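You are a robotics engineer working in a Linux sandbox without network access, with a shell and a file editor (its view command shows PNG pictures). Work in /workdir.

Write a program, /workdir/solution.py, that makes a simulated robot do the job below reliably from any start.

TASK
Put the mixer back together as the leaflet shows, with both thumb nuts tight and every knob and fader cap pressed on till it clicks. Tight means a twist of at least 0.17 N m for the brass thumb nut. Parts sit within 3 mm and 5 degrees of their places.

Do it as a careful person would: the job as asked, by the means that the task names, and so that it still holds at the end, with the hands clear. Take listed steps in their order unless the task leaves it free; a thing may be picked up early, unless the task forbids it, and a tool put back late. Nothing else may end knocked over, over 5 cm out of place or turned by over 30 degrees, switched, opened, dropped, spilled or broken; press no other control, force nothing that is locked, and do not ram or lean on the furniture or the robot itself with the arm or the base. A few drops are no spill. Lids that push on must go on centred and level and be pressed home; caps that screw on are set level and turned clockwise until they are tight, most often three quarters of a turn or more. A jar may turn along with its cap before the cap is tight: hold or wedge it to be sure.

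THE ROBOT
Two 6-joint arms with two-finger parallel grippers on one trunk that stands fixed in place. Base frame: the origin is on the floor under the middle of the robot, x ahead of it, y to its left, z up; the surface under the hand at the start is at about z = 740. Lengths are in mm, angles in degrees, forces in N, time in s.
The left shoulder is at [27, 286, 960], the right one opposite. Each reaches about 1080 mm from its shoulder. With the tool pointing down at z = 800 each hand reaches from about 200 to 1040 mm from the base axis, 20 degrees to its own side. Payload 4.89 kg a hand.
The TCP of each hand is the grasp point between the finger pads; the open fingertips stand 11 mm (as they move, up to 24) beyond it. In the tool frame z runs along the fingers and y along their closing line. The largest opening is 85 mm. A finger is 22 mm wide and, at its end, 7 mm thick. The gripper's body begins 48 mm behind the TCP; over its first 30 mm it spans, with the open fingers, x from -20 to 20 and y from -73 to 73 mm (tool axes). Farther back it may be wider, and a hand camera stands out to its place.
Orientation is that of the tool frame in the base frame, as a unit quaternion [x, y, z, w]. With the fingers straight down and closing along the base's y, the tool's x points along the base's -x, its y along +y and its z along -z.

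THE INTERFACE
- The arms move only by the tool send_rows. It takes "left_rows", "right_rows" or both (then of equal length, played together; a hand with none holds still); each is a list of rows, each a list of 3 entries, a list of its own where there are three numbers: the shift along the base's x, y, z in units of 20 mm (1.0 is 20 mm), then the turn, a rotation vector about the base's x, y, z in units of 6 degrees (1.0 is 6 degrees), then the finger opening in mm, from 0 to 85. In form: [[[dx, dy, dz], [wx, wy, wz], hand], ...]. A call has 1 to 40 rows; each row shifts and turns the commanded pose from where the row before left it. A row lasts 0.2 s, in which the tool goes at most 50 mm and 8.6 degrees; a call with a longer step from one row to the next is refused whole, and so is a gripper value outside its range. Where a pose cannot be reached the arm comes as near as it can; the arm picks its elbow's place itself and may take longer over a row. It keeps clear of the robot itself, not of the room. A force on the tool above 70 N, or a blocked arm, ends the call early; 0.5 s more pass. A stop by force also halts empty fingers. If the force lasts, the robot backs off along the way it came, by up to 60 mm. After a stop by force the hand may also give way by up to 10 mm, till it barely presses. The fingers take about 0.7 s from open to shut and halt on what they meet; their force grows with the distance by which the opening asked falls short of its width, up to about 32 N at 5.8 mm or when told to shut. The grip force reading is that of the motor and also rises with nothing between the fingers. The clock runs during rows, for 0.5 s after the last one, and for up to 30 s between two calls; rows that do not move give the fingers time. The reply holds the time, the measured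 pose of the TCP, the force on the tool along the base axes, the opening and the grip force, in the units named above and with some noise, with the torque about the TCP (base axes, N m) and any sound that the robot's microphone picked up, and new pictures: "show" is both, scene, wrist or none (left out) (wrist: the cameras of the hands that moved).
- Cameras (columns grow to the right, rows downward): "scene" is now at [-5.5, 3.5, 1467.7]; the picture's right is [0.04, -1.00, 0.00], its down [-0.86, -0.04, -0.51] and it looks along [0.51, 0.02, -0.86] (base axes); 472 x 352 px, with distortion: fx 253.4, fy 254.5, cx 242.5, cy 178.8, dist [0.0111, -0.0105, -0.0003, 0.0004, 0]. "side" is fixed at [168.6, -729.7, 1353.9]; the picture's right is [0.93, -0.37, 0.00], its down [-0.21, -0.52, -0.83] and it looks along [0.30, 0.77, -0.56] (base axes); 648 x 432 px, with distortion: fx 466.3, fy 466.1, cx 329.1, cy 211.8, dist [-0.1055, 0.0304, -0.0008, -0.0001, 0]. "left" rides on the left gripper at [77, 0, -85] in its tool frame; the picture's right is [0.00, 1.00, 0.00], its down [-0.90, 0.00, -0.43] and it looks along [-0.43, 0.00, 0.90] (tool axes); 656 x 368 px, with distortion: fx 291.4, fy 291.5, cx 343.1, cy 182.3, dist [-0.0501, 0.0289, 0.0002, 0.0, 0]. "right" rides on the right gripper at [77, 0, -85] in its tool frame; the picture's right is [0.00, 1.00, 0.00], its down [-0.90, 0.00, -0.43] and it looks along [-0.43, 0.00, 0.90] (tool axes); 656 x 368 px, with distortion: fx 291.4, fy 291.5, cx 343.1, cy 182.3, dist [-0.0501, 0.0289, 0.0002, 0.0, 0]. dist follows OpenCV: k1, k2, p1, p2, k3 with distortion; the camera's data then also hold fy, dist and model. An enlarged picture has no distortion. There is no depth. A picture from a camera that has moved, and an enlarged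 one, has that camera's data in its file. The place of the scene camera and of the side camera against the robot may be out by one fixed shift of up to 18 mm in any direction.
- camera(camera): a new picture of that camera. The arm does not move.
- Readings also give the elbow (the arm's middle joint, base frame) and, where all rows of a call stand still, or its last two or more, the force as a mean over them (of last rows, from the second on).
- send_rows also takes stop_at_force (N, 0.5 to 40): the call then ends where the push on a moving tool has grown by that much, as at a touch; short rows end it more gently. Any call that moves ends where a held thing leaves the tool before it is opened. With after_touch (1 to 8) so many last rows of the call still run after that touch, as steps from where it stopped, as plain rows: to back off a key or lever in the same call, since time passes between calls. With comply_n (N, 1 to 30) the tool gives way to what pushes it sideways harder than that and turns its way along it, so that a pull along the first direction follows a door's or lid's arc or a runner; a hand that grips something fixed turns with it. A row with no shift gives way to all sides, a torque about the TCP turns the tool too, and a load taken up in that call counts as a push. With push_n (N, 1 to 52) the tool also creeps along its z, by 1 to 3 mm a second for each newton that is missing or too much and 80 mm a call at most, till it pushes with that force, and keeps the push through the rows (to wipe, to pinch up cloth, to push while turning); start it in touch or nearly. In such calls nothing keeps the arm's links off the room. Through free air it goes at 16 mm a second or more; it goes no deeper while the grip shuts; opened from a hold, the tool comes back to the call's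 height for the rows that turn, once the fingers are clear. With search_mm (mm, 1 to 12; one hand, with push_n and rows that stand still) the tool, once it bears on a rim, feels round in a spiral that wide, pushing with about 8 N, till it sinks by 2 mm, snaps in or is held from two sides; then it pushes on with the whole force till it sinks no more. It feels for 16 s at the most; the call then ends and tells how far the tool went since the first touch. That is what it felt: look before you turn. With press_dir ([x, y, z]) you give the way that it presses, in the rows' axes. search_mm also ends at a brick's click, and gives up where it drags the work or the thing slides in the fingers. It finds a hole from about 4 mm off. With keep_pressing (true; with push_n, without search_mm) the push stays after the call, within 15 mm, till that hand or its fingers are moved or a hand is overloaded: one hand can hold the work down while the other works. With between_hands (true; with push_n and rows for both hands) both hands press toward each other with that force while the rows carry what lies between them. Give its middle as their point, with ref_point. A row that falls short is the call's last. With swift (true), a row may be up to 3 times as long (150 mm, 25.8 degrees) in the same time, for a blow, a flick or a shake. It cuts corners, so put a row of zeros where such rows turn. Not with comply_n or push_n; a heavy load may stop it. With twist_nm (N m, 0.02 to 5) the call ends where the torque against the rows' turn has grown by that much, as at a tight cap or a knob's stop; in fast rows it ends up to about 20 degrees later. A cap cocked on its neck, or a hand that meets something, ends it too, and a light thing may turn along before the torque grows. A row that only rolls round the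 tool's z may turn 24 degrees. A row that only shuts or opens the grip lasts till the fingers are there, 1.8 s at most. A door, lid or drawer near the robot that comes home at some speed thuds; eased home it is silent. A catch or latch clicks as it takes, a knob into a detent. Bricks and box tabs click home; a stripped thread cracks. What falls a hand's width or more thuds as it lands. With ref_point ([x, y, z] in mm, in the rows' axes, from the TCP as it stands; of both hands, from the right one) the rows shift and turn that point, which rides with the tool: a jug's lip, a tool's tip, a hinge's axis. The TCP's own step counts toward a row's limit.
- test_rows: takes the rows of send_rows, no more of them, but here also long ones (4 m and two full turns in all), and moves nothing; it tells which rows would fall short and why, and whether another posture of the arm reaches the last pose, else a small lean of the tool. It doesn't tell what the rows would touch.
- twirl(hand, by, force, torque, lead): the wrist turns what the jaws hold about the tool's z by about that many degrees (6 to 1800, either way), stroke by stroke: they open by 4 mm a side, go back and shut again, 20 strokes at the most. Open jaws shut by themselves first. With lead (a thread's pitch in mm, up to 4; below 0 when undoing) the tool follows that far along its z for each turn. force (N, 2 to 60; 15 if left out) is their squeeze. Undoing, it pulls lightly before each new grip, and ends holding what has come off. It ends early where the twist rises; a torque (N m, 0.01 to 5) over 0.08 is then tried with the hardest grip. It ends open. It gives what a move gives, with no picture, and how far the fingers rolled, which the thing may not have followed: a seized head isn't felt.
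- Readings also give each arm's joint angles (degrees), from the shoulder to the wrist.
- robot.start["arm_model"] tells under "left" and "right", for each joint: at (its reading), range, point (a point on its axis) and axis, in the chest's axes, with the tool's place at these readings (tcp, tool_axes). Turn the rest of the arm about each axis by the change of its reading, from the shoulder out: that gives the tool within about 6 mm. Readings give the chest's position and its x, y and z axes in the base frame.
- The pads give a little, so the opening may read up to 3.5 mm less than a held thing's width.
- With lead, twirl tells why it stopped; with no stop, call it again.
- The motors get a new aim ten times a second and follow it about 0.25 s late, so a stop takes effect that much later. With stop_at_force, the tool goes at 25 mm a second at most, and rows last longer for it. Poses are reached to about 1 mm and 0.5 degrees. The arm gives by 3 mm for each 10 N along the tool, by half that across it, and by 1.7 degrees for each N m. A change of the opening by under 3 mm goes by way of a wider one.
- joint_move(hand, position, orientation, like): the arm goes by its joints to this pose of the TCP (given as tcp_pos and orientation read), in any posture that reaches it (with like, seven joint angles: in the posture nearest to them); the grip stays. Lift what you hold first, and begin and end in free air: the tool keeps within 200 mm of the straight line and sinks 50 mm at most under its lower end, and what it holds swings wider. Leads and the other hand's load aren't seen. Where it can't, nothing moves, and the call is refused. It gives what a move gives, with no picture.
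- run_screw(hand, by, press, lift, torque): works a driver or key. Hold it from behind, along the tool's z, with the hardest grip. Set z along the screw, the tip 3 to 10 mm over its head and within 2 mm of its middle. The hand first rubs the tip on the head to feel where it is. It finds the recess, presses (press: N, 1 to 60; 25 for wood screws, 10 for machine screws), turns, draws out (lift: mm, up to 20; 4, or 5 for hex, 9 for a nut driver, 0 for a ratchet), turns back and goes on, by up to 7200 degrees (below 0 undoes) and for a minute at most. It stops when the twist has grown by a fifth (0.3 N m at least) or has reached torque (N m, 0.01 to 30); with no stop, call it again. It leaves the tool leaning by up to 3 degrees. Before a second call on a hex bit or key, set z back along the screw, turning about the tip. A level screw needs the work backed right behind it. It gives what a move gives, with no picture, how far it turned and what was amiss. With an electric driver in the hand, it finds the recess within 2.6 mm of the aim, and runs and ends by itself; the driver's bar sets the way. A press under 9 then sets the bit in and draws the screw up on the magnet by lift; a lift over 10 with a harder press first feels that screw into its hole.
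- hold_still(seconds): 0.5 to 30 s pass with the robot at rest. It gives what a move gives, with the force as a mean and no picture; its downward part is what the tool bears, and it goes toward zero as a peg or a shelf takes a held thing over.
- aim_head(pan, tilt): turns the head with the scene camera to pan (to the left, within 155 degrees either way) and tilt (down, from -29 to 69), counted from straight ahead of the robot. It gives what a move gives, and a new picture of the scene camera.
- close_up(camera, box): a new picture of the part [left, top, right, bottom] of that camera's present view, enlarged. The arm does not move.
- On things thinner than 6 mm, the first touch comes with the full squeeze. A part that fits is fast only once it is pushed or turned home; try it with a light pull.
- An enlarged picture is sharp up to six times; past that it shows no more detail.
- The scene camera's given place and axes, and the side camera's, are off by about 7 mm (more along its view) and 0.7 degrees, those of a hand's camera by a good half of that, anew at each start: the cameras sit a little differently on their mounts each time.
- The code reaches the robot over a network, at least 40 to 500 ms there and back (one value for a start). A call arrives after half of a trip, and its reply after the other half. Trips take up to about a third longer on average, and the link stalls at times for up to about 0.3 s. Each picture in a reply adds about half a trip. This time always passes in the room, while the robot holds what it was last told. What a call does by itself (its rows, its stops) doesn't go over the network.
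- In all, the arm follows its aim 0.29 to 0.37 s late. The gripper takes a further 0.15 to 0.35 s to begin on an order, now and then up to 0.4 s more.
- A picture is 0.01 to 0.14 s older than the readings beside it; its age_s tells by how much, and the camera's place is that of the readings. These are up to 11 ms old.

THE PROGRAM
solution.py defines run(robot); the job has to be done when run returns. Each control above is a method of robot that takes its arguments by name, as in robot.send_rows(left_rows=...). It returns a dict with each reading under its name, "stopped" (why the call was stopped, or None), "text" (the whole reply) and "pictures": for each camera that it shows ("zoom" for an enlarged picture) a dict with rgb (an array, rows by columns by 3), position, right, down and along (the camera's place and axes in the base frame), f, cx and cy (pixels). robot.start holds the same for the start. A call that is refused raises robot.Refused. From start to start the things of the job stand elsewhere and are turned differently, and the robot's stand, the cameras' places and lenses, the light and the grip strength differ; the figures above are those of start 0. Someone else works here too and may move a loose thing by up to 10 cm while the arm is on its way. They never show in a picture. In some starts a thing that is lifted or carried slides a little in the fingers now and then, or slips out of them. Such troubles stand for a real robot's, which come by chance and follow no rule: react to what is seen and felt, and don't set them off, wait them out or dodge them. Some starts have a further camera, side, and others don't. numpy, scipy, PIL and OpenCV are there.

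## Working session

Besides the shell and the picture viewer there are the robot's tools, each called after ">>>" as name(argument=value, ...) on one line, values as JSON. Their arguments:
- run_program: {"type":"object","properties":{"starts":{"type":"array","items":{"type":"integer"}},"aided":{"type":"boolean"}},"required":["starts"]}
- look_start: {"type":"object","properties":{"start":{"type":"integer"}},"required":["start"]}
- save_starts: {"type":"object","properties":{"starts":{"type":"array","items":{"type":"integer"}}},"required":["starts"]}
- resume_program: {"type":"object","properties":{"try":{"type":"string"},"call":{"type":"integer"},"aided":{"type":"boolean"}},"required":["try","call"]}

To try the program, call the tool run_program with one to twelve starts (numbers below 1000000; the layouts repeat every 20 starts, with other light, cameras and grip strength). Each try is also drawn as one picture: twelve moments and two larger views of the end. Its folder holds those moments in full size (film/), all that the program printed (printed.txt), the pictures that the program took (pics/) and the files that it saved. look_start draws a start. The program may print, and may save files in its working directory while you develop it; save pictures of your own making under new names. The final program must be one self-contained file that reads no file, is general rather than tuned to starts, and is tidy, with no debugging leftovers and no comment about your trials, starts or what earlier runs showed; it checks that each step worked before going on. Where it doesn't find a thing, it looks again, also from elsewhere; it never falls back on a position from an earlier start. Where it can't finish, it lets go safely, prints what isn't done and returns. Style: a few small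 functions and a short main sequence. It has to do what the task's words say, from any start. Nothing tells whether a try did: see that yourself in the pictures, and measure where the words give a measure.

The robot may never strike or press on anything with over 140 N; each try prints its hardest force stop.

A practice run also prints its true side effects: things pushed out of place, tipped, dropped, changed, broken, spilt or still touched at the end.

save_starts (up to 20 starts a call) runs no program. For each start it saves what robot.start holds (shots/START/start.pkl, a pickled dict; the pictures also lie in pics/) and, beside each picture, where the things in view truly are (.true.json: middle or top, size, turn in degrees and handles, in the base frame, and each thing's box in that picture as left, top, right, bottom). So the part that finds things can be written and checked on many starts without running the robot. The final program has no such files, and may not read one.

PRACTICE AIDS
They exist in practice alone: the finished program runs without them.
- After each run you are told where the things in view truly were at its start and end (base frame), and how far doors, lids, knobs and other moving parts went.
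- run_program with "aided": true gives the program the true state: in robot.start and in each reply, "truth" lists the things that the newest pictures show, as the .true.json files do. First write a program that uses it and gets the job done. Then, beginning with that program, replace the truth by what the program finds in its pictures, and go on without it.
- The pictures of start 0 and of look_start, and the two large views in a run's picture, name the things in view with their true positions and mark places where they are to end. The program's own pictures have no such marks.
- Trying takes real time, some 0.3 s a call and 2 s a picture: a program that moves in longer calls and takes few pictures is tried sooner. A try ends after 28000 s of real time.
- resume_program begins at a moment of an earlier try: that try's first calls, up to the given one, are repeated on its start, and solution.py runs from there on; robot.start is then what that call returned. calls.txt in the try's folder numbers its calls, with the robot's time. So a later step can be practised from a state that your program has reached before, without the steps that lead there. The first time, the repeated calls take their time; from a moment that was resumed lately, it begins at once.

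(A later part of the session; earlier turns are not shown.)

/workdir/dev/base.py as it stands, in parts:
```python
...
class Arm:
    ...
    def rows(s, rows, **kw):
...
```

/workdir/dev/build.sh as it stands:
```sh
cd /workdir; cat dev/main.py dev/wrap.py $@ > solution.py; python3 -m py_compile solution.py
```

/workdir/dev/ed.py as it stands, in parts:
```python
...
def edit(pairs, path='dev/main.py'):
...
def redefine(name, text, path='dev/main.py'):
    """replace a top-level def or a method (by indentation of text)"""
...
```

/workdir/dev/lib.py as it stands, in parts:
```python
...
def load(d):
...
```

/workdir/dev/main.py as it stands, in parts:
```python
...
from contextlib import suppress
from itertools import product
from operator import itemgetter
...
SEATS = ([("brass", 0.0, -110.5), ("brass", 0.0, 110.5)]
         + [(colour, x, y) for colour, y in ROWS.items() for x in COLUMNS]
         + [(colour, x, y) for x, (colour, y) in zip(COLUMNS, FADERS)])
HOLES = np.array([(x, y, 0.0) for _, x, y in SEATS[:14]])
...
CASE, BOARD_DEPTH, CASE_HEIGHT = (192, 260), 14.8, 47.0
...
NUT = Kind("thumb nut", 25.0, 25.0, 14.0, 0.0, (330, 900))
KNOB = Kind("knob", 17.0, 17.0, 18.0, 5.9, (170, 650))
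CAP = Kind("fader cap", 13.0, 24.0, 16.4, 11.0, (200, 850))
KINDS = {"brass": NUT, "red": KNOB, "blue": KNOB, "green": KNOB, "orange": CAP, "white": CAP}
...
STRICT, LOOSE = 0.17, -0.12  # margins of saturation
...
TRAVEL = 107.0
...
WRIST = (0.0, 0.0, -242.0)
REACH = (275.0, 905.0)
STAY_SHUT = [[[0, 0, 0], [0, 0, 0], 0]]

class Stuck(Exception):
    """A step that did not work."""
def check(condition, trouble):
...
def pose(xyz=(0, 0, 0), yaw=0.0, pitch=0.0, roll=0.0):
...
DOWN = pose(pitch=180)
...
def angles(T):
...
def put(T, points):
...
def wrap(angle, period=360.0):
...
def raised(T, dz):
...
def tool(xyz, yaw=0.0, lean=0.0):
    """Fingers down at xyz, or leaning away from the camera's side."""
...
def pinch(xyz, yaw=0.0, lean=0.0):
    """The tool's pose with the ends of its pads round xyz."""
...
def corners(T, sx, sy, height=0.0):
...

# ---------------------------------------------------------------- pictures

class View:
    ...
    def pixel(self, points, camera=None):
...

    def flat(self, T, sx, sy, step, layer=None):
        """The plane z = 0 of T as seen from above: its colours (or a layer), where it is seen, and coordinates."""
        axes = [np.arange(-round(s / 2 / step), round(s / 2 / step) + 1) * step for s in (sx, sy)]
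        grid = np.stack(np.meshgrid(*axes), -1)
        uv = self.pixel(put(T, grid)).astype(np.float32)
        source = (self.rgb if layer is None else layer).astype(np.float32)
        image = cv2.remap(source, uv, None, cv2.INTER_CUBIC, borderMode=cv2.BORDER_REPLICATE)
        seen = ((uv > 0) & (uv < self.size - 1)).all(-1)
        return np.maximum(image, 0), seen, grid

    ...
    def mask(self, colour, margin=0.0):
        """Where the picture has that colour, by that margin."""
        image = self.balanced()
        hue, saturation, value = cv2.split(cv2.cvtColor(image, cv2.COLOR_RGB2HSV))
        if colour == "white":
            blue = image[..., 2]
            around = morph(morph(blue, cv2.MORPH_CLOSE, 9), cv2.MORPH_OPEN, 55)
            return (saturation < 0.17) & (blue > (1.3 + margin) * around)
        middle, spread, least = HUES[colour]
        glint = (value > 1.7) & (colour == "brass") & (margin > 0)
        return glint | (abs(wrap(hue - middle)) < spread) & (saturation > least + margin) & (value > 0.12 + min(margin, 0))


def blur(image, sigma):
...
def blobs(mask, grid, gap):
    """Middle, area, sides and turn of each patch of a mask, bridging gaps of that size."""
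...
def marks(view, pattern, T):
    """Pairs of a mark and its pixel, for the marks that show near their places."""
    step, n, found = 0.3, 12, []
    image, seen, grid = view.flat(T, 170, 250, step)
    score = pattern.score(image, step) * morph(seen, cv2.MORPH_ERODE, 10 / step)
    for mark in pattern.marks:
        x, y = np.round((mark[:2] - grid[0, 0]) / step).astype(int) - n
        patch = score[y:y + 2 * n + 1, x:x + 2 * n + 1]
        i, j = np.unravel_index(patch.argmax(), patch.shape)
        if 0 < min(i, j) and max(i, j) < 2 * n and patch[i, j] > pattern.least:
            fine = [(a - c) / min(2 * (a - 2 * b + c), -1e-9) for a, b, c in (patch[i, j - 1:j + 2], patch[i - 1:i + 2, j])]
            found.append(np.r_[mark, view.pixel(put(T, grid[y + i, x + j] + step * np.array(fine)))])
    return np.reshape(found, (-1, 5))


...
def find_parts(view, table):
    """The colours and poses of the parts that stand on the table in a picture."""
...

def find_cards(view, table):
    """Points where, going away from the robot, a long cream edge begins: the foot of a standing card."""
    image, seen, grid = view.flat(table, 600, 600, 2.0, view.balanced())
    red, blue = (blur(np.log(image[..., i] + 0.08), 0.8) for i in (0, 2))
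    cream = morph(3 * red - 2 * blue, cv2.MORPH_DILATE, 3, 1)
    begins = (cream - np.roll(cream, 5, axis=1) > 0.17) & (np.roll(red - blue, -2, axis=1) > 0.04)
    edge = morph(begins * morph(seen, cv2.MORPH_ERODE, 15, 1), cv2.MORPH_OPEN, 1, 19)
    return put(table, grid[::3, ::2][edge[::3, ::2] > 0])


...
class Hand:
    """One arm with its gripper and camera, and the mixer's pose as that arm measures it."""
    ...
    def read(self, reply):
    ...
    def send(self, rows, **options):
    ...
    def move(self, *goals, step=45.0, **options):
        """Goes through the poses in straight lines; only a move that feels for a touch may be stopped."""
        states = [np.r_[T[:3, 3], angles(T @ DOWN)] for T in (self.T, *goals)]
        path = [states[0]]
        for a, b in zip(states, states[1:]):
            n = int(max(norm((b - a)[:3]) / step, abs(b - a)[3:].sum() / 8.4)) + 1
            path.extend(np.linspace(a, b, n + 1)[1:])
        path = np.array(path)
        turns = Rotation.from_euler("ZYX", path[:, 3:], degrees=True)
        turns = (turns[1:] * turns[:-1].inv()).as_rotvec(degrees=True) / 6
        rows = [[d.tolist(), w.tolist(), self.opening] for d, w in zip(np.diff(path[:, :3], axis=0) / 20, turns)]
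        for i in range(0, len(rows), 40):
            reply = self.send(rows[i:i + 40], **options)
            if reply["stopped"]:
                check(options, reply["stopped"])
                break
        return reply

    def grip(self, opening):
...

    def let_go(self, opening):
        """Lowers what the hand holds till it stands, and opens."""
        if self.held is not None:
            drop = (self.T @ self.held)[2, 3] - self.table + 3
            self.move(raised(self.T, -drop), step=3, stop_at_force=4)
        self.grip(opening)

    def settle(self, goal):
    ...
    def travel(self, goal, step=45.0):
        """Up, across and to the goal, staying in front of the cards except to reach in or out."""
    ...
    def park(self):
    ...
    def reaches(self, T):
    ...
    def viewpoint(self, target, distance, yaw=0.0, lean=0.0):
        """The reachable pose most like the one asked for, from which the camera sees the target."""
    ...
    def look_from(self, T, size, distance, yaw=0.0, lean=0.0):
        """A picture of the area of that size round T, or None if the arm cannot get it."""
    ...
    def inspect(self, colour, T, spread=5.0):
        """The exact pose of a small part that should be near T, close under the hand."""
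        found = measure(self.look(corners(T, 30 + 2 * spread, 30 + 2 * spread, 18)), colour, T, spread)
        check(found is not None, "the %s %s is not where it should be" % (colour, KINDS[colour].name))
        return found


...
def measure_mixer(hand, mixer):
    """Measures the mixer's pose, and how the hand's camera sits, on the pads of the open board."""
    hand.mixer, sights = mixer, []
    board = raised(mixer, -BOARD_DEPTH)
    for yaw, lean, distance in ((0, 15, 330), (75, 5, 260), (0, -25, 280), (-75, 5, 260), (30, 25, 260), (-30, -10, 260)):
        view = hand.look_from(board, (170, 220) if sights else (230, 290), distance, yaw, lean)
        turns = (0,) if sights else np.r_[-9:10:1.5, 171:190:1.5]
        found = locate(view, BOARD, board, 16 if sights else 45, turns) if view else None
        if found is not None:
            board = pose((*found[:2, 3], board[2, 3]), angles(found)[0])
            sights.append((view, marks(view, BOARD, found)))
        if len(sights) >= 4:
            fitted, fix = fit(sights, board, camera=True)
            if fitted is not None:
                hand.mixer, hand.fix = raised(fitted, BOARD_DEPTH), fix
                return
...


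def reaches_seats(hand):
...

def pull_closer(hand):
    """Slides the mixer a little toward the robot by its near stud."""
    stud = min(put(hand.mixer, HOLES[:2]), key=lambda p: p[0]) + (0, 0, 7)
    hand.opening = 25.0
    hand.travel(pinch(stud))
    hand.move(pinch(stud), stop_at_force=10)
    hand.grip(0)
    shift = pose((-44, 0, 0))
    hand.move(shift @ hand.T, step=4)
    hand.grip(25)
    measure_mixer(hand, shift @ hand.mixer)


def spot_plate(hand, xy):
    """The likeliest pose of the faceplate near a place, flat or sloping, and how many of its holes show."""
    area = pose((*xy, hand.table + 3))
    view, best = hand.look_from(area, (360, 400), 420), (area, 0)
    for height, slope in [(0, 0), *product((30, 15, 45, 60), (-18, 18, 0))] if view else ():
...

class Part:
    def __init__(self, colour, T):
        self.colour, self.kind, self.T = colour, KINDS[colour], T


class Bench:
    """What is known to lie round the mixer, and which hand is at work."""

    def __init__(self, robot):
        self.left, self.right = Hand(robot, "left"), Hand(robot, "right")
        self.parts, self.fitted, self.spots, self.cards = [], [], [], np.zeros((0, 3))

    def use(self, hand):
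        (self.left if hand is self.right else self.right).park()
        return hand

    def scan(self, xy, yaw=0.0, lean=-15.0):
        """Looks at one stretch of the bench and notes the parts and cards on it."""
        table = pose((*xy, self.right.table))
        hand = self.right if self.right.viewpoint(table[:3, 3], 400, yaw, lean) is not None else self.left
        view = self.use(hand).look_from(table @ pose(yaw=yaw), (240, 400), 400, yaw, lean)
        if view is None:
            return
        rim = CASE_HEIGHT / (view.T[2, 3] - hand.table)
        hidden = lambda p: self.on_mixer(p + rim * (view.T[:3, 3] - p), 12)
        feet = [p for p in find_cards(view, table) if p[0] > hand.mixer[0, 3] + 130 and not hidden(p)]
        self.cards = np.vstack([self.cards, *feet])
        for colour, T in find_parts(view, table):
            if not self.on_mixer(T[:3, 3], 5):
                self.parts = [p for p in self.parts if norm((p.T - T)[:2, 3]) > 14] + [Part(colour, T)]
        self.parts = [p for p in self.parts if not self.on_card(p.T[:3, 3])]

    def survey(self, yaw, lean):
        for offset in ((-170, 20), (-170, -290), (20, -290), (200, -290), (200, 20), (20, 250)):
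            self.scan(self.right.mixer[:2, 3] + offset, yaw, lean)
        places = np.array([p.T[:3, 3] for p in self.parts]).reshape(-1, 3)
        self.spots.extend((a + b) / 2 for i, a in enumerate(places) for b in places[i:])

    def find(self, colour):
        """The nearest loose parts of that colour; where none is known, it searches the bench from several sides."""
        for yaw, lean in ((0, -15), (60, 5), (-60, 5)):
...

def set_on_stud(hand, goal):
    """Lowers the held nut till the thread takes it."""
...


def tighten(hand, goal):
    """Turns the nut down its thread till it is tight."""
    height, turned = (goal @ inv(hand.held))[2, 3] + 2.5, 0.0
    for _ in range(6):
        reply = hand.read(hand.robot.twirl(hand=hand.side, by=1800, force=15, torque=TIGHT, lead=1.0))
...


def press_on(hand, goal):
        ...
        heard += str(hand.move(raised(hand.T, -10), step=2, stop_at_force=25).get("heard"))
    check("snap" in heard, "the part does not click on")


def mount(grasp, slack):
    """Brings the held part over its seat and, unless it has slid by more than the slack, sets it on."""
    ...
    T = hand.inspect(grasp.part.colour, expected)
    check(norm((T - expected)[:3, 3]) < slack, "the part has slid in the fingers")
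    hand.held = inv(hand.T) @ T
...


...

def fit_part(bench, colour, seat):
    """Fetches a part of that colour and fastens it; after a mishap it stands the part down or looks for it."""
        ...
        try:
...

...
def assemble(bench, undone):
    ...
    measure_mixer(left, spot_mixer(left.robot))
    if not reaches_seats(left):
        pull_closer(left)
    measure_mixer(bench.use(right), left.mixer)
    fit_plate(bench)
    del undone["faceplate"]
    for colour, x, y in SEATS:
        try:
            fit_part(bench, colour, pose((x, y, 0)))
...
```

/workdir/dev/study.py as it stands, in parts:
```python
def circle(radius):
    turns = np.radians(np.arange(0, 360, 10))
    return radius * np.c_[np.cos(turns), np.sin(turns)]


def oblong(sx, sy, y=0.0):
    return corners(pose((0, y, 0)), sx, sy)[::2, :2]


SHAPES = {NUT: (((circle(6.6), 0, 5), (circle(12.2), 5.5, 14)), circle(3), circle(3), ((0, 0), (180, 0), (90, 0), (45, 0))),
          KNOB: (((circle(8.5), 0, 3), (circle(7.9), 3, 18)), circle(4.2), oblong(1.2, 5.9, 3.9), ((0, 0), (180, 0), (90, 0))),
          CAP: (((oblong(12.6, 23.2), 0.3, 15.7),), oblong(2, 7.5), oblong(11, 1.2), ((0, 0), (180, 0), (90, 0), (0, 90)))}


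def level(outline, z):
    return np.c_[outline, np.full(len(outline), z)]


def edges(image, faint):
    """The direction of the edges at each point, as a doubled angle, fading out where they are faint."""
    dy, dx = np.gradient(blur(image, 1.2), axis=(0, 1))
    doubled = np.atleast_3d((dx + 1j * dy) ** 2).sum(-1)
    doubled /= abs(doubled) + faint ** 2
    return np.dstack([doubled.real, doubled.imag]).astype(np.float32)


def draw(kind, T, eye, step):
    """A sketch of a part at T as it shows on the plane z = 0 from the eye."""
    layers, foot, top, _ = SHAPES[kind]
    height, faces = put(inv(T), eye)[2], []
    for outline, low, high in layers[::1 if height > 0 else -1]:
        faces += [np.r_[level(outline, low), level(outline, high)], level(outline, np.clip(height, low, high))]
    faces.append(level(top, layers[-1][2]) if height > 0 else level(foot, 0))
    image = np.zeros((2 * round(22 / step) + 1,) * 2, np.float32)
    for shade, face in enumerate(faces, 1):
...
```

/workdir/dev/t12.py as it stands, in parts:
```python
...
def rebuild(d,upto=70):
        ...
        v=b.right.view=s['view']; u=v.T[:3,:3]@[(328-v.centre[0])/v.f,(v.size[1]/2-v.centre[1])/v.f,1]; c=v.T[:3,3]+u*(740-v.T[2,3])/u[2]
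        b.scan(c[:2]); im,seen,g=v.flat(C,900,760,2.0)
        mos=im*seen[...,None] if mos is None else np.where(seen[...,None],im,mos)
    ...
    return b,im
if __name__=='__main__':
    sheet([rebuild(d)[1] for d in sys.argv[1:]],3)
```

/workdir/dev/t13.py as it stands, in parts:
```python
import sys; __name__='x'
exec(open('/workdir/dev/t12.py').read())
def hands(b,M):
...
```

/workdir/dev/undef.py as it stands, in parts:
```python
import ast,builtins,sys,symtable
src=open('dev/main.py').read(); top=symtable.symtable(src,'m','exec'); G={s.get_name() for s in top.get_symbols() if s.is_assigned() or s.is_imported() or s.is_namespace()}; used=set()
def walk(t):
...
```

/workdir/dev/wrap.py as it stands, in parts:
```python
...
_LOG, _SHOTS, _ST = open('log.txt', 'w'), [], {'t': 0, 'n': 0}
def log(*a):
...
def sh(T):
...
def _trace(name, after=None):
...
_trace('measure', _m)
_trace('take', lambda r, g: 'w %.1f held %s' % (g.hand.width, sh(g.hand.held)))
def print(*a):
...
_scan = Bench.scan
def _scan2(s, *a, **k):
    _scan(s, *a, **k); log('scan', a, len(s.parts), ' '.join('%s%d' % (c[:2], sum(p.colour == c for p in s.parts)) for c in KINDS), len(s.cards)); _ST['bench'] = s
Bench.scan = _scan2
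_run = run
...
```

```bash
cd /workdir; cp dev/main.py dev/main_015.py; python3 - <<'EOF'
import sys; sys.path.insert(0,'dev')
from ed import *
edit([
# ---- shapes
('''# ---------------------------------------------------------------- pictures
''','''def circle(radius):
    turns = np.radians(np.arange(0, 360, 10))
    return radius * np.c_[np.cos(turns), np.sin(turns)]


def oblong(sx, sy, y=0.0):
    return corners(pose((0, y, 0)), sx, sy)[::2, :2]


def level(outline, z):
    return np.c_[outline, np.full(len(outline), z)]


# A part's layers (outline, from, to), the marks on its foot and top, and the pitch and roll that it can rest at.
Shape = namedtuple("Shape", "layers foot top rests")
RESTS = ((0, 0), (180, 0), (90, 0))
SHAPES = {NUT: Shape([(circle(7), 0, 4), (circle(12), 5.2, 14)], circle(3), circle(3), (*RESTS, (45, 0))),
          KNOB: Shape([(circle(8.4), 0, 3.2), (circle(7.7), 3.2, 17.6)], circle(4.2), oblong(1.2, 5.9, 3.9), RESTS),
          CAP: Shape([(oblong(12.6, 23.2), 0, 15.7)], oblong(2, 7.5), oblong(11, 1.2), (*RESTS, (0, 90)))}


def hull(kind, T):
    """Points that span a part at T."""
    return put(T, np.vstack([level(outline, z) for outline, *ends in SHAPES[kind].layers for z in ends]))


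def resting(kind, T):
    """The pose of a part turned as T, with its middle over the origin and its lowest point at z = 0."""
    T = pose(-put(T, (0, 0, kind.height / 2))) @ T
    return raised(T, -hull(kind, T)[:, 2].min())


# ---------------------------------------------------------------- pictures
'''),
('''def find_cards(view, table):''','''def find_lumps(view, colour, plane, known):
    """Points on the plane behind small patches of that colour, leaving out the known balls."""
    for margin in (STRICT, 0.0):
        mask = view.mask(colour, margin).astype(np.uint8)
        for ball in known:
            radius = (ball[3] + 3) * view.f / norm(ball[:3] - view.T[:3, 3])
            cv2.circle(mask, view.pixel(ball[:3]).astype(int).tolist(), int(radius), 0, -1)
        mask, seen, grid = view.flat(plane, 600, 600, 0.75, mask)
        for middle, area, (short, long), _ in blobs(seen & (mask > 0.5), grid, 3.0):
            if short > 10 and area > 120 and long < 42:
                yield put(plane, middle)


def edges(image, faint):
    """The direction of the edges at each point, as a doubled angle, fading out where they are faint."""
    dy, dx = np.gradient(blur(image, 1.2), axis=(0, 1))
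    doubled = np.atleast_3d((dx + 1j * dy) ** 2).sum(-1)
    doubled /= abs(doubled) + faint ** 2
    return np.dstack([doubled.real, doubled.imag]).astype(np.float32)


def sketch(kind, T, eye, size, step):
    """A drawing of a part at T, as it shows from the eye on the plane z = 0."""
    layers, foot, top, _ = SHAPES[kind]
    height, faces = put(inv(T), eye)[2], []
    for outline, low, high in layers[::1 if height > 0 else -1]:
        faces += [np.r_[level(outline, low), level(outline, high)], level(outline, np.clip(height, low, high))]
    mark = level(top, layers[-1][2]) if height > 0 else level(foot, 0)
    image = np.zeros((round(size / step) + 1,) * 2, np.float32)
    for shade, face in (*enumerate(faces, 1), (30, mark)):
        points = put(T, face)
        points = eye[:2] + (points[:, :2] - eye[:2]) * eye[2] / (eye[2] - points[:, 2:])
        cv2.fillConvexPoly(image, cv2.convexHull(np.int32((points + size / 2) / step * 16)), shade, shift=4)
    return image


def match_part(views, kind, floor):
    """The resting pose near the floor's origin at which a part's edges fit all the pictures, or None."""
    step, size, spread, plane = 0.4, 44, 12, raised(floor, 9)
    images = [view.flat(plane, size + 2 * spread, size + 2 * spread, step, blur(view.rgb, 1))[0] for view in views]
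    fields, best = [edges(np.log(image + 10), 0.02) for image in images], (None, 0.45)
    for (pitch, roll), yaw in product(SHAPES[kind].rests, range(0, 360, 6)):
        T, score = resting(kind, pose((0, 0, 0), yaw, pitch, roll)), 0
        for view, field in zip(views, fields):
            model = edges(sketch(kind, raised(T, -9), put(inv(plane), view.T[:3, 3]), size, step), 0.1)
            score += cv2.matchTemplate(field, model, cv2.TM_CCORR) / norm(model, axis=-1).sum() / len(views)
        y, x = np.array(np.unravel_index(score.argmax(), score.shape)) * step - spread
        best = max(best, (floor @ pose((x, y, 0)) @ T, score.max()), key=itemgetter(1))
    return best[0]


def find_cards(view, table):'''),
('''REACH = (275.0, 905.0)
''','''FINGERTIP = 23.5
REACH = (275.0, 905.0)
'''),
('''        for i in range(0, len(rows), 40):
            reply = self.send(rows[i:i + 40], **options)
''','''        for i in range(0, len(rows), 40):
            empty = self.held is None
            reply = self.send(rows[i:i + 40], **options)
            check(empty or self.held is not None, "it has slipped out of the fingers")
'''),
('''    def let_go(self, opening):
        """Lowers what the hand holds till it stands, and opens."""
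        if self.held is not None:
            drop = (self.T @ self.held)[2, 3] - self.table + 3
            self.move(raised(self.T, -drop), step=3, stop_at_force=4)
''','''    def let_go(self, opening, height=0.0):
        """Lowers what the hand holds till it stands, its frame at that height over the table, and opens."""
        if self.held is not None:
            drop = (self.T @ self.held)[2, 3] - self.table - height + 2
            self.move(raised(self.T, -drop), step=3, stop_at_force=4)
'''),
])
redefine('pull_closer','''
def pull_closer(hand):
    """Slides the mixer toward the robot by its near stud, as far as needed and allowed."""
    limit = hand.mixer[0, 3] - 43
    for _ in range(3):
        if reaches_seats(hand) or hand.mixer[0, 3] < limit + 8:
            break
        around = pinch(min(put(hand.mixer, HOLES[:2]), key=itemgetter(0)) + (0, 0, 10), 90)
        hand.opening = 20.0
        hand.travel(around)
        hand.move(around, stop_at_force=10)
        hand.grip(0)
        with suppress(Stuck):
            hand.move(pose((limit - hand.mixer[0, 3], 0, 0)) @ hand.T, step=4)
        hand.grip(20)
        measure_mixer(hand, pose(((hand.T - around)[0, 3], 0, 0)) @ hand.mixer)
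''')
edit([('''    if not reaches_seats(left):
        pull_closer(left)
''','''    pull_closer(left)
''')])
s=open('dev/main.py').read()
a=s.index('class Part:'); b=s.index('def set_on_stud')
s=s[:a]+'''class Part:
    def __init__(self, colour, T):
        self.colour, self.kind, self.T = colour, KINDS[colour], T

    @property
    def ball(self):
        return np.r_[put(self.T, (0, 0, 0.55 * self.kind.height)), self.kind.length / 2]


def stands(T):
    return T[2, 2] > 0.9


class Bench:
    """What is known to lie round the mixer, and which hand is at work."""

    def __init__(self, robot):
        self.left, self.right = Hand(robot, "left"), Hand(robot, "right")
        self.parts, self.fitted, self.spots, self.cards = [], [], [], np.zeros((0, 3))

    @property
    def mixer(self):
        return self.right.mixer

    def use(self, hand):
        (self.left if hand is self.right else self.right).park()
        return hand

    def watcher(self, point, distance):
        return self.use(self.right if self.right.viewpoint(point, distance) is not None else self.left)

    def floor(self, hand, xy):
        """The place on the table, or on the faceplate, where a part at xy would rest."""
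        return np.r_[xy[:2], hand.table + CASE_HEIGHT * self.on_mixer(np.r_[xy[:2], 0], 0)]

    def on_mixer(self, point, margin):
        return (abs(put(inv(self.mixer), point)[:2]) < np.array(CASE) / 2 + margin).all()

    def on_card(self, point):
        return ((abs(self.cards[:, 1] - point[1]) < 8) & (self.cards[:, 0] < point[0] + 4)).any()

    def scan(self, xy, yaw=0.0, lean=-15.0):
        """A picture of one stretch of the table, or None, and that stretch; it notes the cards in it."""
        hand = self.watcher(np.r_[xy, self.right.table], 400)
        table = pose((*xy, hand.table))
        view = hand.look_from(table @ pose(yaw=yaw), (240, 400), 400, yaw, lean)
        for foot in find_cards(view, table) if view else ():
            if foot[0] > self.mixer[0, 3] + 130 and not self.on_mixer(view.nearer(foot, CASE_HEIGHT), 12):
                self.cards = np.vstack([self.cards, foot])
        return view, table

    def survey(self):
        """Notes the parts that stand round the mixer, and the spots among them."""
        for offset in STRETCHES:
            view, table = self.scan(self.mixer[:2, 3] + offset)
            for colour, T in find_parts(view, table) if view else ():
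                self.parts = [p for p in self.parts if norm((p.T - T)[:2, 3]) > 14] + [Part(colour, T)]
        self.parts = [p for p in self.parts if not self.on_card(p.T[:3, 3]) and not self.on_mixer(p.T[:3, 3], 5)]
        self.spots = [(a.T + b.T)[:2, 3] / 2 for a, b in combinations_with_replacement(self.parts, 2)]

    def examine(self, colour, xy):
        """Looks at a spot from four sides and notes the part that lies there, whichever way up."""
        hand = self.watcher(self.floor(self.right, xy), 240)
        floor = pose(self.floor(hand, xy))
        views = [hand.look_from(raised(floor, 8), (70, 70), 240, yaw, 15) for yaw in (-90, -30, 30, 90)]
        T = match_part(views, KINDS[colour], floor) if all(views) else None
        if T is not None and all(norm(Part(colour, T).ball[:2] - p.ball[:2]) > 10 for p in self.parts + self.fitted):
            self.parts.append(Part(colour, T))

    def search(self, colour, near):
        """Looks for the missing parts of a colour, first near a place, then all over, from several sides."""
        places = [near, *(self.mixer[:2, 3] + offset for offset in ((20, 20), *STRETCHES))]
        for yaw, lean in ((0, -15), (60, 5), (-60, 5)):
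            tried = []
            for xy in places:
                view, table = self.scan(xy, yaw, lean) if self.missing(colour) > 0 else (None, None)
                known = [part.ball for part in self.parts + self.fitted]
                for point in find_lumps(view, colour, raised(table, 9), known) if view else ():
                    higher = view.nearer(point, CASE_HEIGHT)
                    point = higher if self.on_mixer(higher, 0) else point
                    fresh = all(norm(point - other) > 8 for other in tried)
                    if fresh and self.missing(colour) > 0 and not self.on_card(point):
                        tried.append(point)
                        self.examine(colour, point)

    def missing(self, colour):
        return sum(seat[0] == colour for seat in SEATS) - sum(p.colour == colour for p in self.parts + self.fitted)

    def find(self, colour, near):
        """The loose parts of that colour to choose from: first those that have fallen over or onto the mixer."""
        self.search(colour, near)
        parts = sorted((p for p in self.parts if p.colour == colour), key=lambda p: abs((p.T - self.mixer)[1, 3]))
        parts = parts[:len(parts) + self.missing(colour)]
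        check(parts, "no loose one is in sight")
        return [p for p in parts if not stands(p.T) or self.on_mixer(p.T[:3, 3], 0)] or parts

    def follow(self, point, shift):
        """Takes it that a push has slid and turned the mixer so that this point of it has that shift."""
        arm = point - self.mixer[:3, 3]
        turn = np.cross(arm, shift)[2] / (arm[:2] @ arm[:2] + np.dot(CASE, CASE) / 12)
        for hand in (self.left, self.right):
            hand.mixer = pose(point + shift, np.degrees(turn)) @ pose(-point) @ hand.mixer

    def obstacles(self, part):
        """Balls (x, y, z, radius) that stand for the case, the cards and the other parts."""
        grid = product(np.linspace(-96, 96, 17), np.linspace(-130, 130, 21), (0, -25))
        case = [(x, y, z) for x, y, z in grid if abs(x) > 95 or abs(y) > 129]
        case += product((-31, -15, 0, 15, 31), (-31, -16), (8, 20))
        case += [(x, y, 8) for _, x, y in SEATS if self.on_mixer(part.T[:3, 3], 0)]
        points = np.vstack([put(self.mixer, case), *(self.cards + (0.55 * h, 0, h) for h in range(0, 261, 20))])
        return np.vstack([level(points, 0), *(p.ball for p in self.parts + self.fitted if p is not part)])


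def room(T, opening, obstacles):
    """How well the gripper at T clears the obstacles: 0 with room to spare, less the tighter it is."""
    near = obstacles[norm(obstacles[:, :2] - T[:2, 3], axis=1) < 220]
    points = put(inv(T), near[:, :3])[:, None]
    middles = np.array([(0, 0, 7), (0, 0, -44), (0, 0, -150), (65, 0, -90)])
    halves = np.array([(11, opening / 2 + 8, 17), (20, opening / 2 + 30, 34), (40, 55, 72), (42, 45, 30)])
    beyond = abs(points - middles) - halves
    gaps = norm(np.maximum(beyond, 0), axis=-1) + np.minimum(beyond.max(-1), 0) - near[:, 3:]
    return min(0.0, gaps.min(initial=np.inf) - 8)


# The tool's pose in the part's frame, the width held, and where the part goes: its seat, or else how it is to rest.
Grasp = namedtuple("Grasp", "hand part local width rest goal")


def usable(hand, T):
    """Whether the hand can go down to T with its wrist off the cards and the neighbours' things."""
    x, y, z = put(T, WRIST) - hand.mixer[:3, 3]
    clear = x < max((T - hand.mixer)[0, 3] + 5, 350) and (z > 150 or y > -500)
    return clear and hand.reaches(T) and hand.reaches(raised(T, 80))


def grasps(hand, part):
    """The ways to hold a standing part."""
    for turn, lean in product(range(0, 360, 90 if part.kind is CAP else 6), (0, -20, 20, -35, 35)):
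        local = pinch((0, 0, 13 + 6 * np.sin(np.radians(abs(lean)))), turn, lean)
        width = part.kind.width if turn % 180 else part.kind.length
        yield Grasp(hand, part, local, width, resting(part.kind, part.T), None)


def tipping_yaws(kind, T):
    """The yaws of a tool whose fingers point the way that a fallen part's foot should go."""
    if T[2, 2] > -0.9:
        return [np.degrees(np.arctan2(T[1, 2], T[0, 2]))]
    return wrap(angles(T)[0] + np.arange(0, 360, 90 if kind is CAP else 15))


def tippings(hand, part):
    """The ways to tip a fallen part toward standing by up to a quarter turn, leaning in from the right."""
    now, middle = resting(part.kind, part.T), (0, 0, part.kind.height / 2)
    angle = min(90, np.degrees(np.arccos(np.clip(now[2, 2], -1, 1))))
    for yaw in tipping_yaws(part.kind, now):
        after = resting(part.kind, tool((0, 0, 0), yaw, 30) @ inv(tool((0, 0, 0), yaw, 30 - angle)) @ now)
        heights = [1.5 + 11 * abs(np.sin(np.radians(lean))) for lean in (30 - angle, 30)]
        across = (inv(now) @ pose(yaw=yaw))[:3, 1]
        tip = np.linalg.solve([now[2, :3], after[2, :3], across],
                              [heights[0] - now[2, 3], heights[1] - after[2, 3], across @ middle])
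        local = inv(now) @ tool(put(now, tip), yaw, 30 - angle) @ pose((0, 0, -FINGERTIP))
        if abs(yaw + 90) < 31:
            yield Grasp(hand, part, local, np.ptp(hull(part.kind, inv(local))[:, 1]), after, None)


def liftings(hand, part):
    """The ways to lift a fallen part from above, as it lies."""
    now = resting(part.kind, part.T)
    for yaw, turn in product(tipping_yaws(part.kind, now), (0, 90, 180)):
        local = inv(now) @ pinch((0, 0, 11.5), yaw + turn)
        yield Grasp(hand, part, local, np.ptp(hull(part.kind, inv(local))[:, 1]), now, None)


def rated(bench, ways, part):
    """Each usable grasp of those ways, with the room that it has and its merit."""
    obstacles = bench.obstacles(part)
    for hand in (bench.right, bench.left):
        for grasp in ways(hand, part):
            T = part.T @ grasp.local
            if usable(hand, T):
                space = room(T, grasp.width + 12, obstacles)
                yield grasp, space, space + T[1, 1] - 20 * (1 + T[2, 2]) - 3 * (hand is bench.left)


def seatings(bench, part, seat):
    """Each grasp that can take a standing part straight to its seat, with its merit."""
    obstacles = bench.obstacles(part)
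    for grasp, space, merit in rated(bench, grasps, part):
        goal = grasp.hand.mixer @ seat
        turns = {NUT: [angles(inv(goal) @ DOWN @ inv(grasp.local))[0]], KNOB: [0], CAP: [0, 180]}[part.kind]
        for turn in turns if space > -8 and grasp.local[2, 2] < -0.99 else ():
            end = goal @ pose(yaw=turn) @ grasp.local
            if grasp.hand.reaches(raised(end, 35)):
                bonus = end[1, 1] + 0.3 * room(end, grasp.width + 6, obstacles) + 2 * (grasp.width == part.kind.width)
                yield grasp._replace(goal=goal @ pose(yaw=turn)), merit + bonus


def plan(bench, parts, seat, failures):
    """The best grasp that seats or tips one of the parts, or else moves it to a better spot; failures vary it."""
    direct, staged, chance = [], [], np.random.default_rng(failures)
    for part in parts:
        staged += [(grasp, merit) for grasp, _, merit in rated(bench, grasps if stands(part.T) else liftings, part)]
        if stands(part.T):
            direct += seatings(bench, part, seat)
        elif not bench.on_mixer(part.T[:3, 3], 0):
            direct += [(grasp, merit) for grasp, space, merit in rated(bench, tippings, part) if space > -7]
    check(direct or staged, "no hand reaches it")
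    return max(direct or staged, key=lambda option: option[1] + failures * chance.random())[0]


def free_spot(bench, grasp, seat):
    """A roomy place on the table for the held part, from which it can be taken to its seat, or tipped."""
    hand, obstacles, best = grasp.hand, bench.obstacles(grasp.part), (None, -np.inf)
    fitters = [h for h in (bench.right, bench.left) if h.reaches(tool(put(h.mixer @ seat, (0, 0, 60))))]
    held_at = angles(grasp.rest @ grasp.local @ DOWN)[0]
    for spot, yaw in product(bench.spots, (held_at, -90, 0, 90)):
        T = pose((*spot, hand.table), yaw - held_at) @ grasp.rest
        space = min(60, (norm(obstacles[:, :2] - spot, axis=1) - obstacles[:, 3]).min())
        score = space - 0.02 * norm(spot - grasp.part.T[:2, 3]) - (yaw != held_at)
        if score > best[1] and usable(hand, T @ grasp.local) and not bench.on_mixer(T[:3, 3], 30):
            score += 5 * room(T @ grasp.local, grasp.width + 12, obstacles)
            score -= 99 * (not any(h.reaches(tool((*spot, hand.table + TRAVEL))) for h in fitters))
            if not stands(T):
                tips = [T @ way.local for way in tippings(hand, Part(grasp.part.colour, T))]
                score += 5 * max([room(P, 36, obstacles) for P in tips if usable(bench.right, P)] + [-12])
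            best = max(best, (T, score), key=itemgetter(1))
    check(best[0] is not None, "there is no room to put it down")
    return best[0]


def take(bench, grasp):
    """Looks at the part once more and picks it up."""
    hand, part = bench.use(grasp.hand), grasp.part
    bench.parts.remove(part)
    hand.opening = grasp.width + 12
    hand.travel(part.T @ grasp.local)
    if stands(part.T):
        part.T = hand.inspect(part.colour, pose(bench.floor(hand, part.T[:2, 3]), angles(part.T)[0]), 7.0)
    around = part.T @ grasp.local
    for goal in (raised(around, 25), around):
        check(not hand.move(goal, step=5, stop_at_force=8)["stopped"], "the fingers met something on their way down")
    hand.grip(0)
    check(abs(hand.width - grasp.width) < 3, "the fingers did not close on it")
    hand.held = inv(hand.T) @ part.T
    hand.held[1, 3] -= put(hand.held, (0, 0, part.kind.height / 2))[1]


def put_aside(bench, grasp, seat):
    """Sets the held part down on a free spot."""
    hand, part = grasp.hand, grasp.part
    T = free_spot(bench, grasp, seat)
    above = raised(T, 15) @ inv(hand.held)
    hand.travel(above, step=20)
    hand.move(above, step=20)
    hand.let_go(grasp.width + 12, grasp.rest[2, 3])
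    if stands(part.T):
        bench.parts.append(Part(part.colour, T))
    else:
        bench.examine(part.colour, Part(part.colour, T).ball)


'''+s[b:]
open('dev/main.py','w').write(s)
redefine('confirm','''
def confirm(bench, grasp):
    """Checks that the part sits in its place, and turns a knob that points askew."""
    hand, part, goal = grasp.hand, grasp.part, grasp.goal
    for _ in range(4):
        hand.travel(goal @ grasp.local)
        T = hand.inspect(part.colour, goal, 7.0)
        askew = angles(inv(goal) @ T)[0]
        if abs(askew) < 2.5 or part.kind is not KNOB:
            break
        hand.settle(raised(T @ grasp.local, 20))
        hand.move(raised(T @ grasp.local, 2), step=5, stop_at_force=8)
        hand.grip(0)
        hand.move(hand.T @ pose(yaw=angles(inv(goal) @ hand.inspect(part.colour, T))[0]))
        hand.grip(grasp.width + 7)
    if part.kind is not CAP and norm((T - goal)[:3, 3]) > 2:
        bench.follow(goal[:3, 3], (T - goal)[:3, 3])
    check(abs(askew) < 5, "it points askew")
''')
redefine('fit_part','''
def fetch(bench, colour, seat):
    """Sets a part of that colour on its seat; after a mishap it puts the part down, or looks for it, and goes on."""
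    failures, near = 0, bench.mixer[:2, 3]
    for _ in range(16):
        grasp = plan(bench, bench.find(colour, near), seat, failures)
        try:
            take(bench, grasp)
            if grasp.goal is not None:
                mount(grasp, 2.5 + failures)
                return grasp
        except Stuck as trouble:
            print("The %s %s: %s" % (colour, grasp.part.kind.name, trouble))
            failures += 1
        with suppress(Stuck):
            if grasp.hand.held is not None:
                put_aside(bench, grasp, seat)
        near = grasp.hand.T[:2, 3]
        grasp.hand.let_go(max(grasp.hand.opening, grasp.width + 12))
    raise Stuck("it does not go on")


def fit_part(bench, colour, seat):
    grasp = fetch(bench, colour, seat)
    bench.fitted.append(Part(colour, grasp.goal))
    if grasp.part.kind is NUT:
        tighten(grasp.hand, grasp.goal)
    grasp.hand.grip(grasp.width + 7)
    confirm(bench, grasp)
''')
edit([('from itertools import product','from itertools import combinations_with_replacement, product'),
('''    del undone["faceplate"]
''','''    del undone["faceplate"]
    bench.survey()
'''),
('''STAY_SHUT =''','''STRETCHES = ((-170, 20), (-170, -290), (20, -290), (200, -290), (200, 20), (20, 250))
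STAY_SHUT ='''),
('''    def flat(self, T,''','''    def nearer(self, point, height):
        """Where the line of sight to the point passes that much higher."""
        return point + (self.T[:3, 3] - point) * height / (self.T[2, 3] - point[2])

    def flat(self, T,'''),
('''        check(found is not None, "the %s %s is not where it should be" % (colour, KINDS[colour].name))''','''        check(found is not None, "it is not where it should be")'''),
('"the part does not click on"','"it does not click on"'),('"the part has slid in the fingers"','"it has slid in the fingers"'),
])
edit([("_trace('take', lambda r, g:","_trace('match_part')\n_trace('take', lambda r, b, g:"),
("""    _scan(s, *a, **k); log('scan', a, len(s.parts), ' '.join('%s%d' % (c[:2], sum(p.colour == c for p in s.parts)) for c in KINDS), len(s.cards)); _ST['bench'] = s
Bench.scan = _scan2""","""    r = _scan(s, *a, **k); log('scan', a, len(s.parts), ' '.join('%s%d' % (c[:2], sum(p.colour == c for p in s.parts)) for c in KINDS), len(s.cards)); _ST['bench'] = s; return r
Bench.scan = _scan2
_ex = Bench.examine
def _ex2(s, c, xy):
    n = len(_SHOTS); log('examine', c, xy); _ex(s, c, xy)
    for x in _SHOTS[n:]: x.update(colour=c, note=_ST['n'], at=s.floor(s.right, xy) + (0, 0, 8))
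Bench.examine = _ex2""")],'dev/wrap.py')
EOF
python3 dev/undef.py
```

```text
unused {'_', 'run'}
long [188, 259, 569] 1082
```

```bash
cd /workdir; python3 - <<'EOF'
import sys; sys.path.insert(0,'dev')
from ed import *
redefine('plan','''
def stagings(bench, part, seat):
    """Each grasp that can move a part to a better spot, with its merit."""
    return [(grasp, merit) for grasp, _, merit in rated(bench, grasps if stands(part.T) else liftings, part)]


def advances(bench, part, seat):
    """Each grasp that seats a standing part or tips a fallen one, with its merit."""
    if stands(part.T):
        return seatings(bench, part, seat)
    on_table = not bench.on_mixer(part.T[:3, 3], 0)
    return [(grasp, merit) for grasp, space, merit in rated(bench, tippings, part) if on_table and space > -7]


def plan(bench, parts, seat, failures):
    """The best next grasp for one of the parts; failures vary it."""
    chance = np.random.default_rng(failures)
    for ways in (advances, stagings):
        options = [option for part in parts for option in ways(bench, part, seat)]
        if options:
            return max(options, key=lambda option: option[1] + failures * chance.random())[0]
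    raise Stuck("no hand reaches it")
''')
edit([('''        T = match_part(views, KINDS[colour], floor) if all(views) else None
''','''        views = [view for view in views if view and self.on_mixer(view.nearer(floor[:3, 3], 40), 0) <= on_mixer]
        T = match_part(views, KINDS[colour], floor) if len(views) > 1 else None
'''),('''        floor = pose(self.floor(hand, xy))
''','''        floor = pose(self.floor(hand, xy))
        on_mixer = self.on_mixer(floor[:3, 3], 0)
'''),
('''    height, turned = (goal @ inv(hand.held))[2, 3] + 2.5, 0.0
''','''    height, turned, hand.held = (goal @ inv(hand.held))[2, 3] + 2.5, 0.0, None
'''),
('''        return glint | (abs(wrap(hue - middle)) < spread) & (saturation > least + margin) & (value > 0.12 + min(margin, 0))
''','''        tinted = (abs(wrap(hue - middle)) < spread) & (saturation > least + margin)
        return glint | tinted & (value > 0.12 + min(margin, 0))
'''),
('''            fine = [(a - c) / min(2 * (a - 2 * b + c), -1e-9) for a, b, c in (patch[i, j - 1:j + 2], patch[i - 1:i + 2, j])]
''','''            triples = patch[i, j - 1:j + 2], patch[i - 1:i + 2, j]
            fine = [(a - c) / min(2 * (a - 2 * b + c), -1e-9) for a, b, c in triples]
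'''),
('''    for yaw, lean, distance in ((0, 15, 330), (75, 5, 260), (0, -25, 280), (-75, 5, 260), (30, 25, 260), (-30, -10, 260)):
        view = hand.look_from(board, (170, 220) if sights else (230, 290), distance, yaw, lean)
''','''    for viewpoint in ((330, 0, 15), (260, 75, 5), (280, 0, -25), (260, -75, 5), (260, 30, 25), (260, -30, -10)):
        view = hand.look_from(board, (170, 220) if sights else (230, 290), *viewpoint)
''')])
EOF
cat > dev/inject.py <<'EOF'
# practice only: lets parts go in mid-carry to exercise the recovery
_send = Hand.send
_rng = None
def _send2(s, rows, **k):
    global _rng
    _rng = _rng or np.random.default_rng(int(abs(s.T[0, 3] * 10)))
    who = [x.name for x in _tb.extract_stack()]
    if 'mount' in who and 'travel' in who and s.held is not None and len(rows) > 6 and _ST.get('drops', 0) < 5 and _rng.random() < (0.25 if _ST.get('drops', 0) < 3 or _ST.get('done', 0) > 13 else 0.05):
        _ST['drops'] = _ST.get('drops', 0) + 1
        n = _rng.integers(5, len(rows)); w = s.width + 14
        _send(s, rows[:n - 1] + [[r[0], r[1], w] for r in rows[n - 1:n + 2]])
        log('INJECT', sh(s.T)); return _send(s, STAY_SHUT)
    return _send(s, rows, **k)
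Hand.send = _send2
_cf = confirm
def confirm(*a):
    _ST['done'] = _ST.get('done', 0) + 1; return _cf(*a)
EOF
python3 dev/undef.py
cat > dev/t21.py <<'EOF'
# offline: planner on fallen parts
exec(open('/workdir/dev/t12.py').read().split("if __name__")[0].replace("b.scan(c[:2]); im","pass; im"))
S=[s for s in load('runs/015_start36') if 'scan' in s['tag']][:6]; M=S[0]['mixer']
class R: pass
b=Bench.__new__(Bench); b.parts,b.fitted,b.spots,b.cards=[],[],[],np.zeros((0,3))
for side,y in (('left',420),('right',-420)):
    h=Hand.__new__(Hand); h.side=side; h.shoulder=np.array([60,y,960.]); h.mixer=M; h.park=lambda:0; setattr(b,side,h)
it=iter(S); b.right.look_from=lambda *a: next(it)['view']; b.left.look_from=b.right.look_from
b.survey(); print(len(b.parts),len(b.spots),len(b.cards))
def show(g): return '%s w%.1f tool %s %s rest %s'%(g.hand.side,g.width,(g.part.T@g.local)[:3,3].round(),angles(g.part.T@g.local@DOWN).round(),g.rest[:3,2].round(1))
for colour,rot,xy in (('red',(30,90,0),(480,-200)),('brass',(0,180,0),(700,60)),('white',(20,0,90),(520,100)),('orange',(50,180,0),(500,330)),('brass',(200,45,0),(380,-10))):
    part=Part(colour,pose(b.floor(b.right,xy))@resting(KINDS[colour],pose((0,0,0),*rot))); print(colour,rot,xy)
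    for k in range(6):
        t=time.time(); g=plan(b,[part],pose((0,0,0)),0)
        if g.goal is not None: print('   seat',show(g),round(time.time()-t,1)); break
        T=free_spot(b,g,pose()); print('  ',show(g),'->',T[:3,3].round(),angles(T@g.local@DOWN).round(),'tipz',round(put(T@g.local,(0,0,23.5))[2]-b.right.table,1),round(time.time()-t,1)); part=Part(colour,T)
EOF
python3 dev/t21.py
```

```text
unused {'_', 'run'}
long [] 1096
18 171 388
red (30, 90, 0) (480, -200)
   right w16.8 tool [ 480. -200.  766.] [30. -0.  0.] rest [0.9 0.5 0. ] -> [343. -14. 748.] [-90.  -0.   0.] tipz 3.0 0.1
   right w16.8 tool [343. -41. 762.] [-90.  60.   0.] rest [ 0. -0.  1.] -> [343. -23. 740.] [ -0. -30.   0.] tipz 7.0 0.1
   seat right w17.0 tool [343. -23. 768.] [90.  0.  0.] rest [0. 0. 1.] 0.2
brass (0, 180, 0) (700, 60)
   right w24.0 tool [700.  60. 766.] [ 0. -0.  0.] rest [ 0.  0. -1.] -> [343. -23. 754.] [ 0. -0.  0.] tipz 3.0 0.5
   right w23.9 tool [347. -38. 762.] [-75.  60.  -0.] rest [ 0.3 -1.  -0. ] -> [341. -16. 752.] [-75. -30.   0.] tipz 7.0 0.2
   right w23.9 tool [348. -42. 762.] [-75.  60.  -0.] rest [-0. -0.  1.] -> [343. -23. 740.] [-75. -30.   0.] tipz 7.0 0.1
   seat right w25.0 tool [343. -23. 768.] [ 0. -0.  0.] rest [-0. -0.  1.] 0.3
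white (20, 0, 90) (520, 100)
   right w15.7 tool [520. 100. 813.] [20. -0.  0.] rest [ 0.3 -0.9  0. ] -> [340. -15. 751.] [20. -0.  0.] tipz 3.0 0.2
   right w12.6 tool [349. -41. 762.] [-70.  60.  -0.] rest [-0.  0.  1.] -> [343. -23. 740.] [-70. -30.  -0.] tipz 7.0 0.1
   seat right w13.0 tool [343. -23. 768.] [-70.  -0.  -0.] rest [-0.  0.  1.] 0.0
orange (50, 180, 0) (500, 330)
   right w12.6 tool [500. 330. 766.] [-40.  -0.   0.] rest [ 0.  0. -1.] -> [343. -23. 755.] [-90.  -0.   0.] tipz 3.0 0.2
   right w12.6 tool [343. -39. 762.] [-90.  60.   0.] rest [ 0. -1. -0.] -> [ 476. -151.  751.] [-90. -30.  -0.] tipz 7.0 0.4
   right w12.6 tool [ 476. -178.  762.] [-90.  60.   0.] rest [ 0. -0.  1.] -> [ 528. -236.  740.] [ -0. -30.   0.] tipz 7.0 0.1
   seat right w13.0 tool [ 528. -236.  768.] [ 0.  0. -0.] rest [0. 0. 1.] 0.0
brass (200, 45, 0) (380, -10)
   right w24.0 tool [380. -10. 766.] [20. -0.  0.] rest [-0.7 -0.2  0.7] -> [343. -18. 745.] [90. -0.  0.] tipz 3.0 0.2
   right w24.0 tool [343. -34. 767.] [-90.  15.   0.] rest [-0.  0.  1.] -> [343. -23. 740.] [ -0. -30.  -0.] tipz 7.0 0.2
   seat right w25.0 tool [343. -23. 768.] [-0. -0.  0.] rest [-0. -0.  1.] 0.2
```

```bash
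cd /workdir; sh dev/build.sh dev/inject.py
```

```text
(no output)
```

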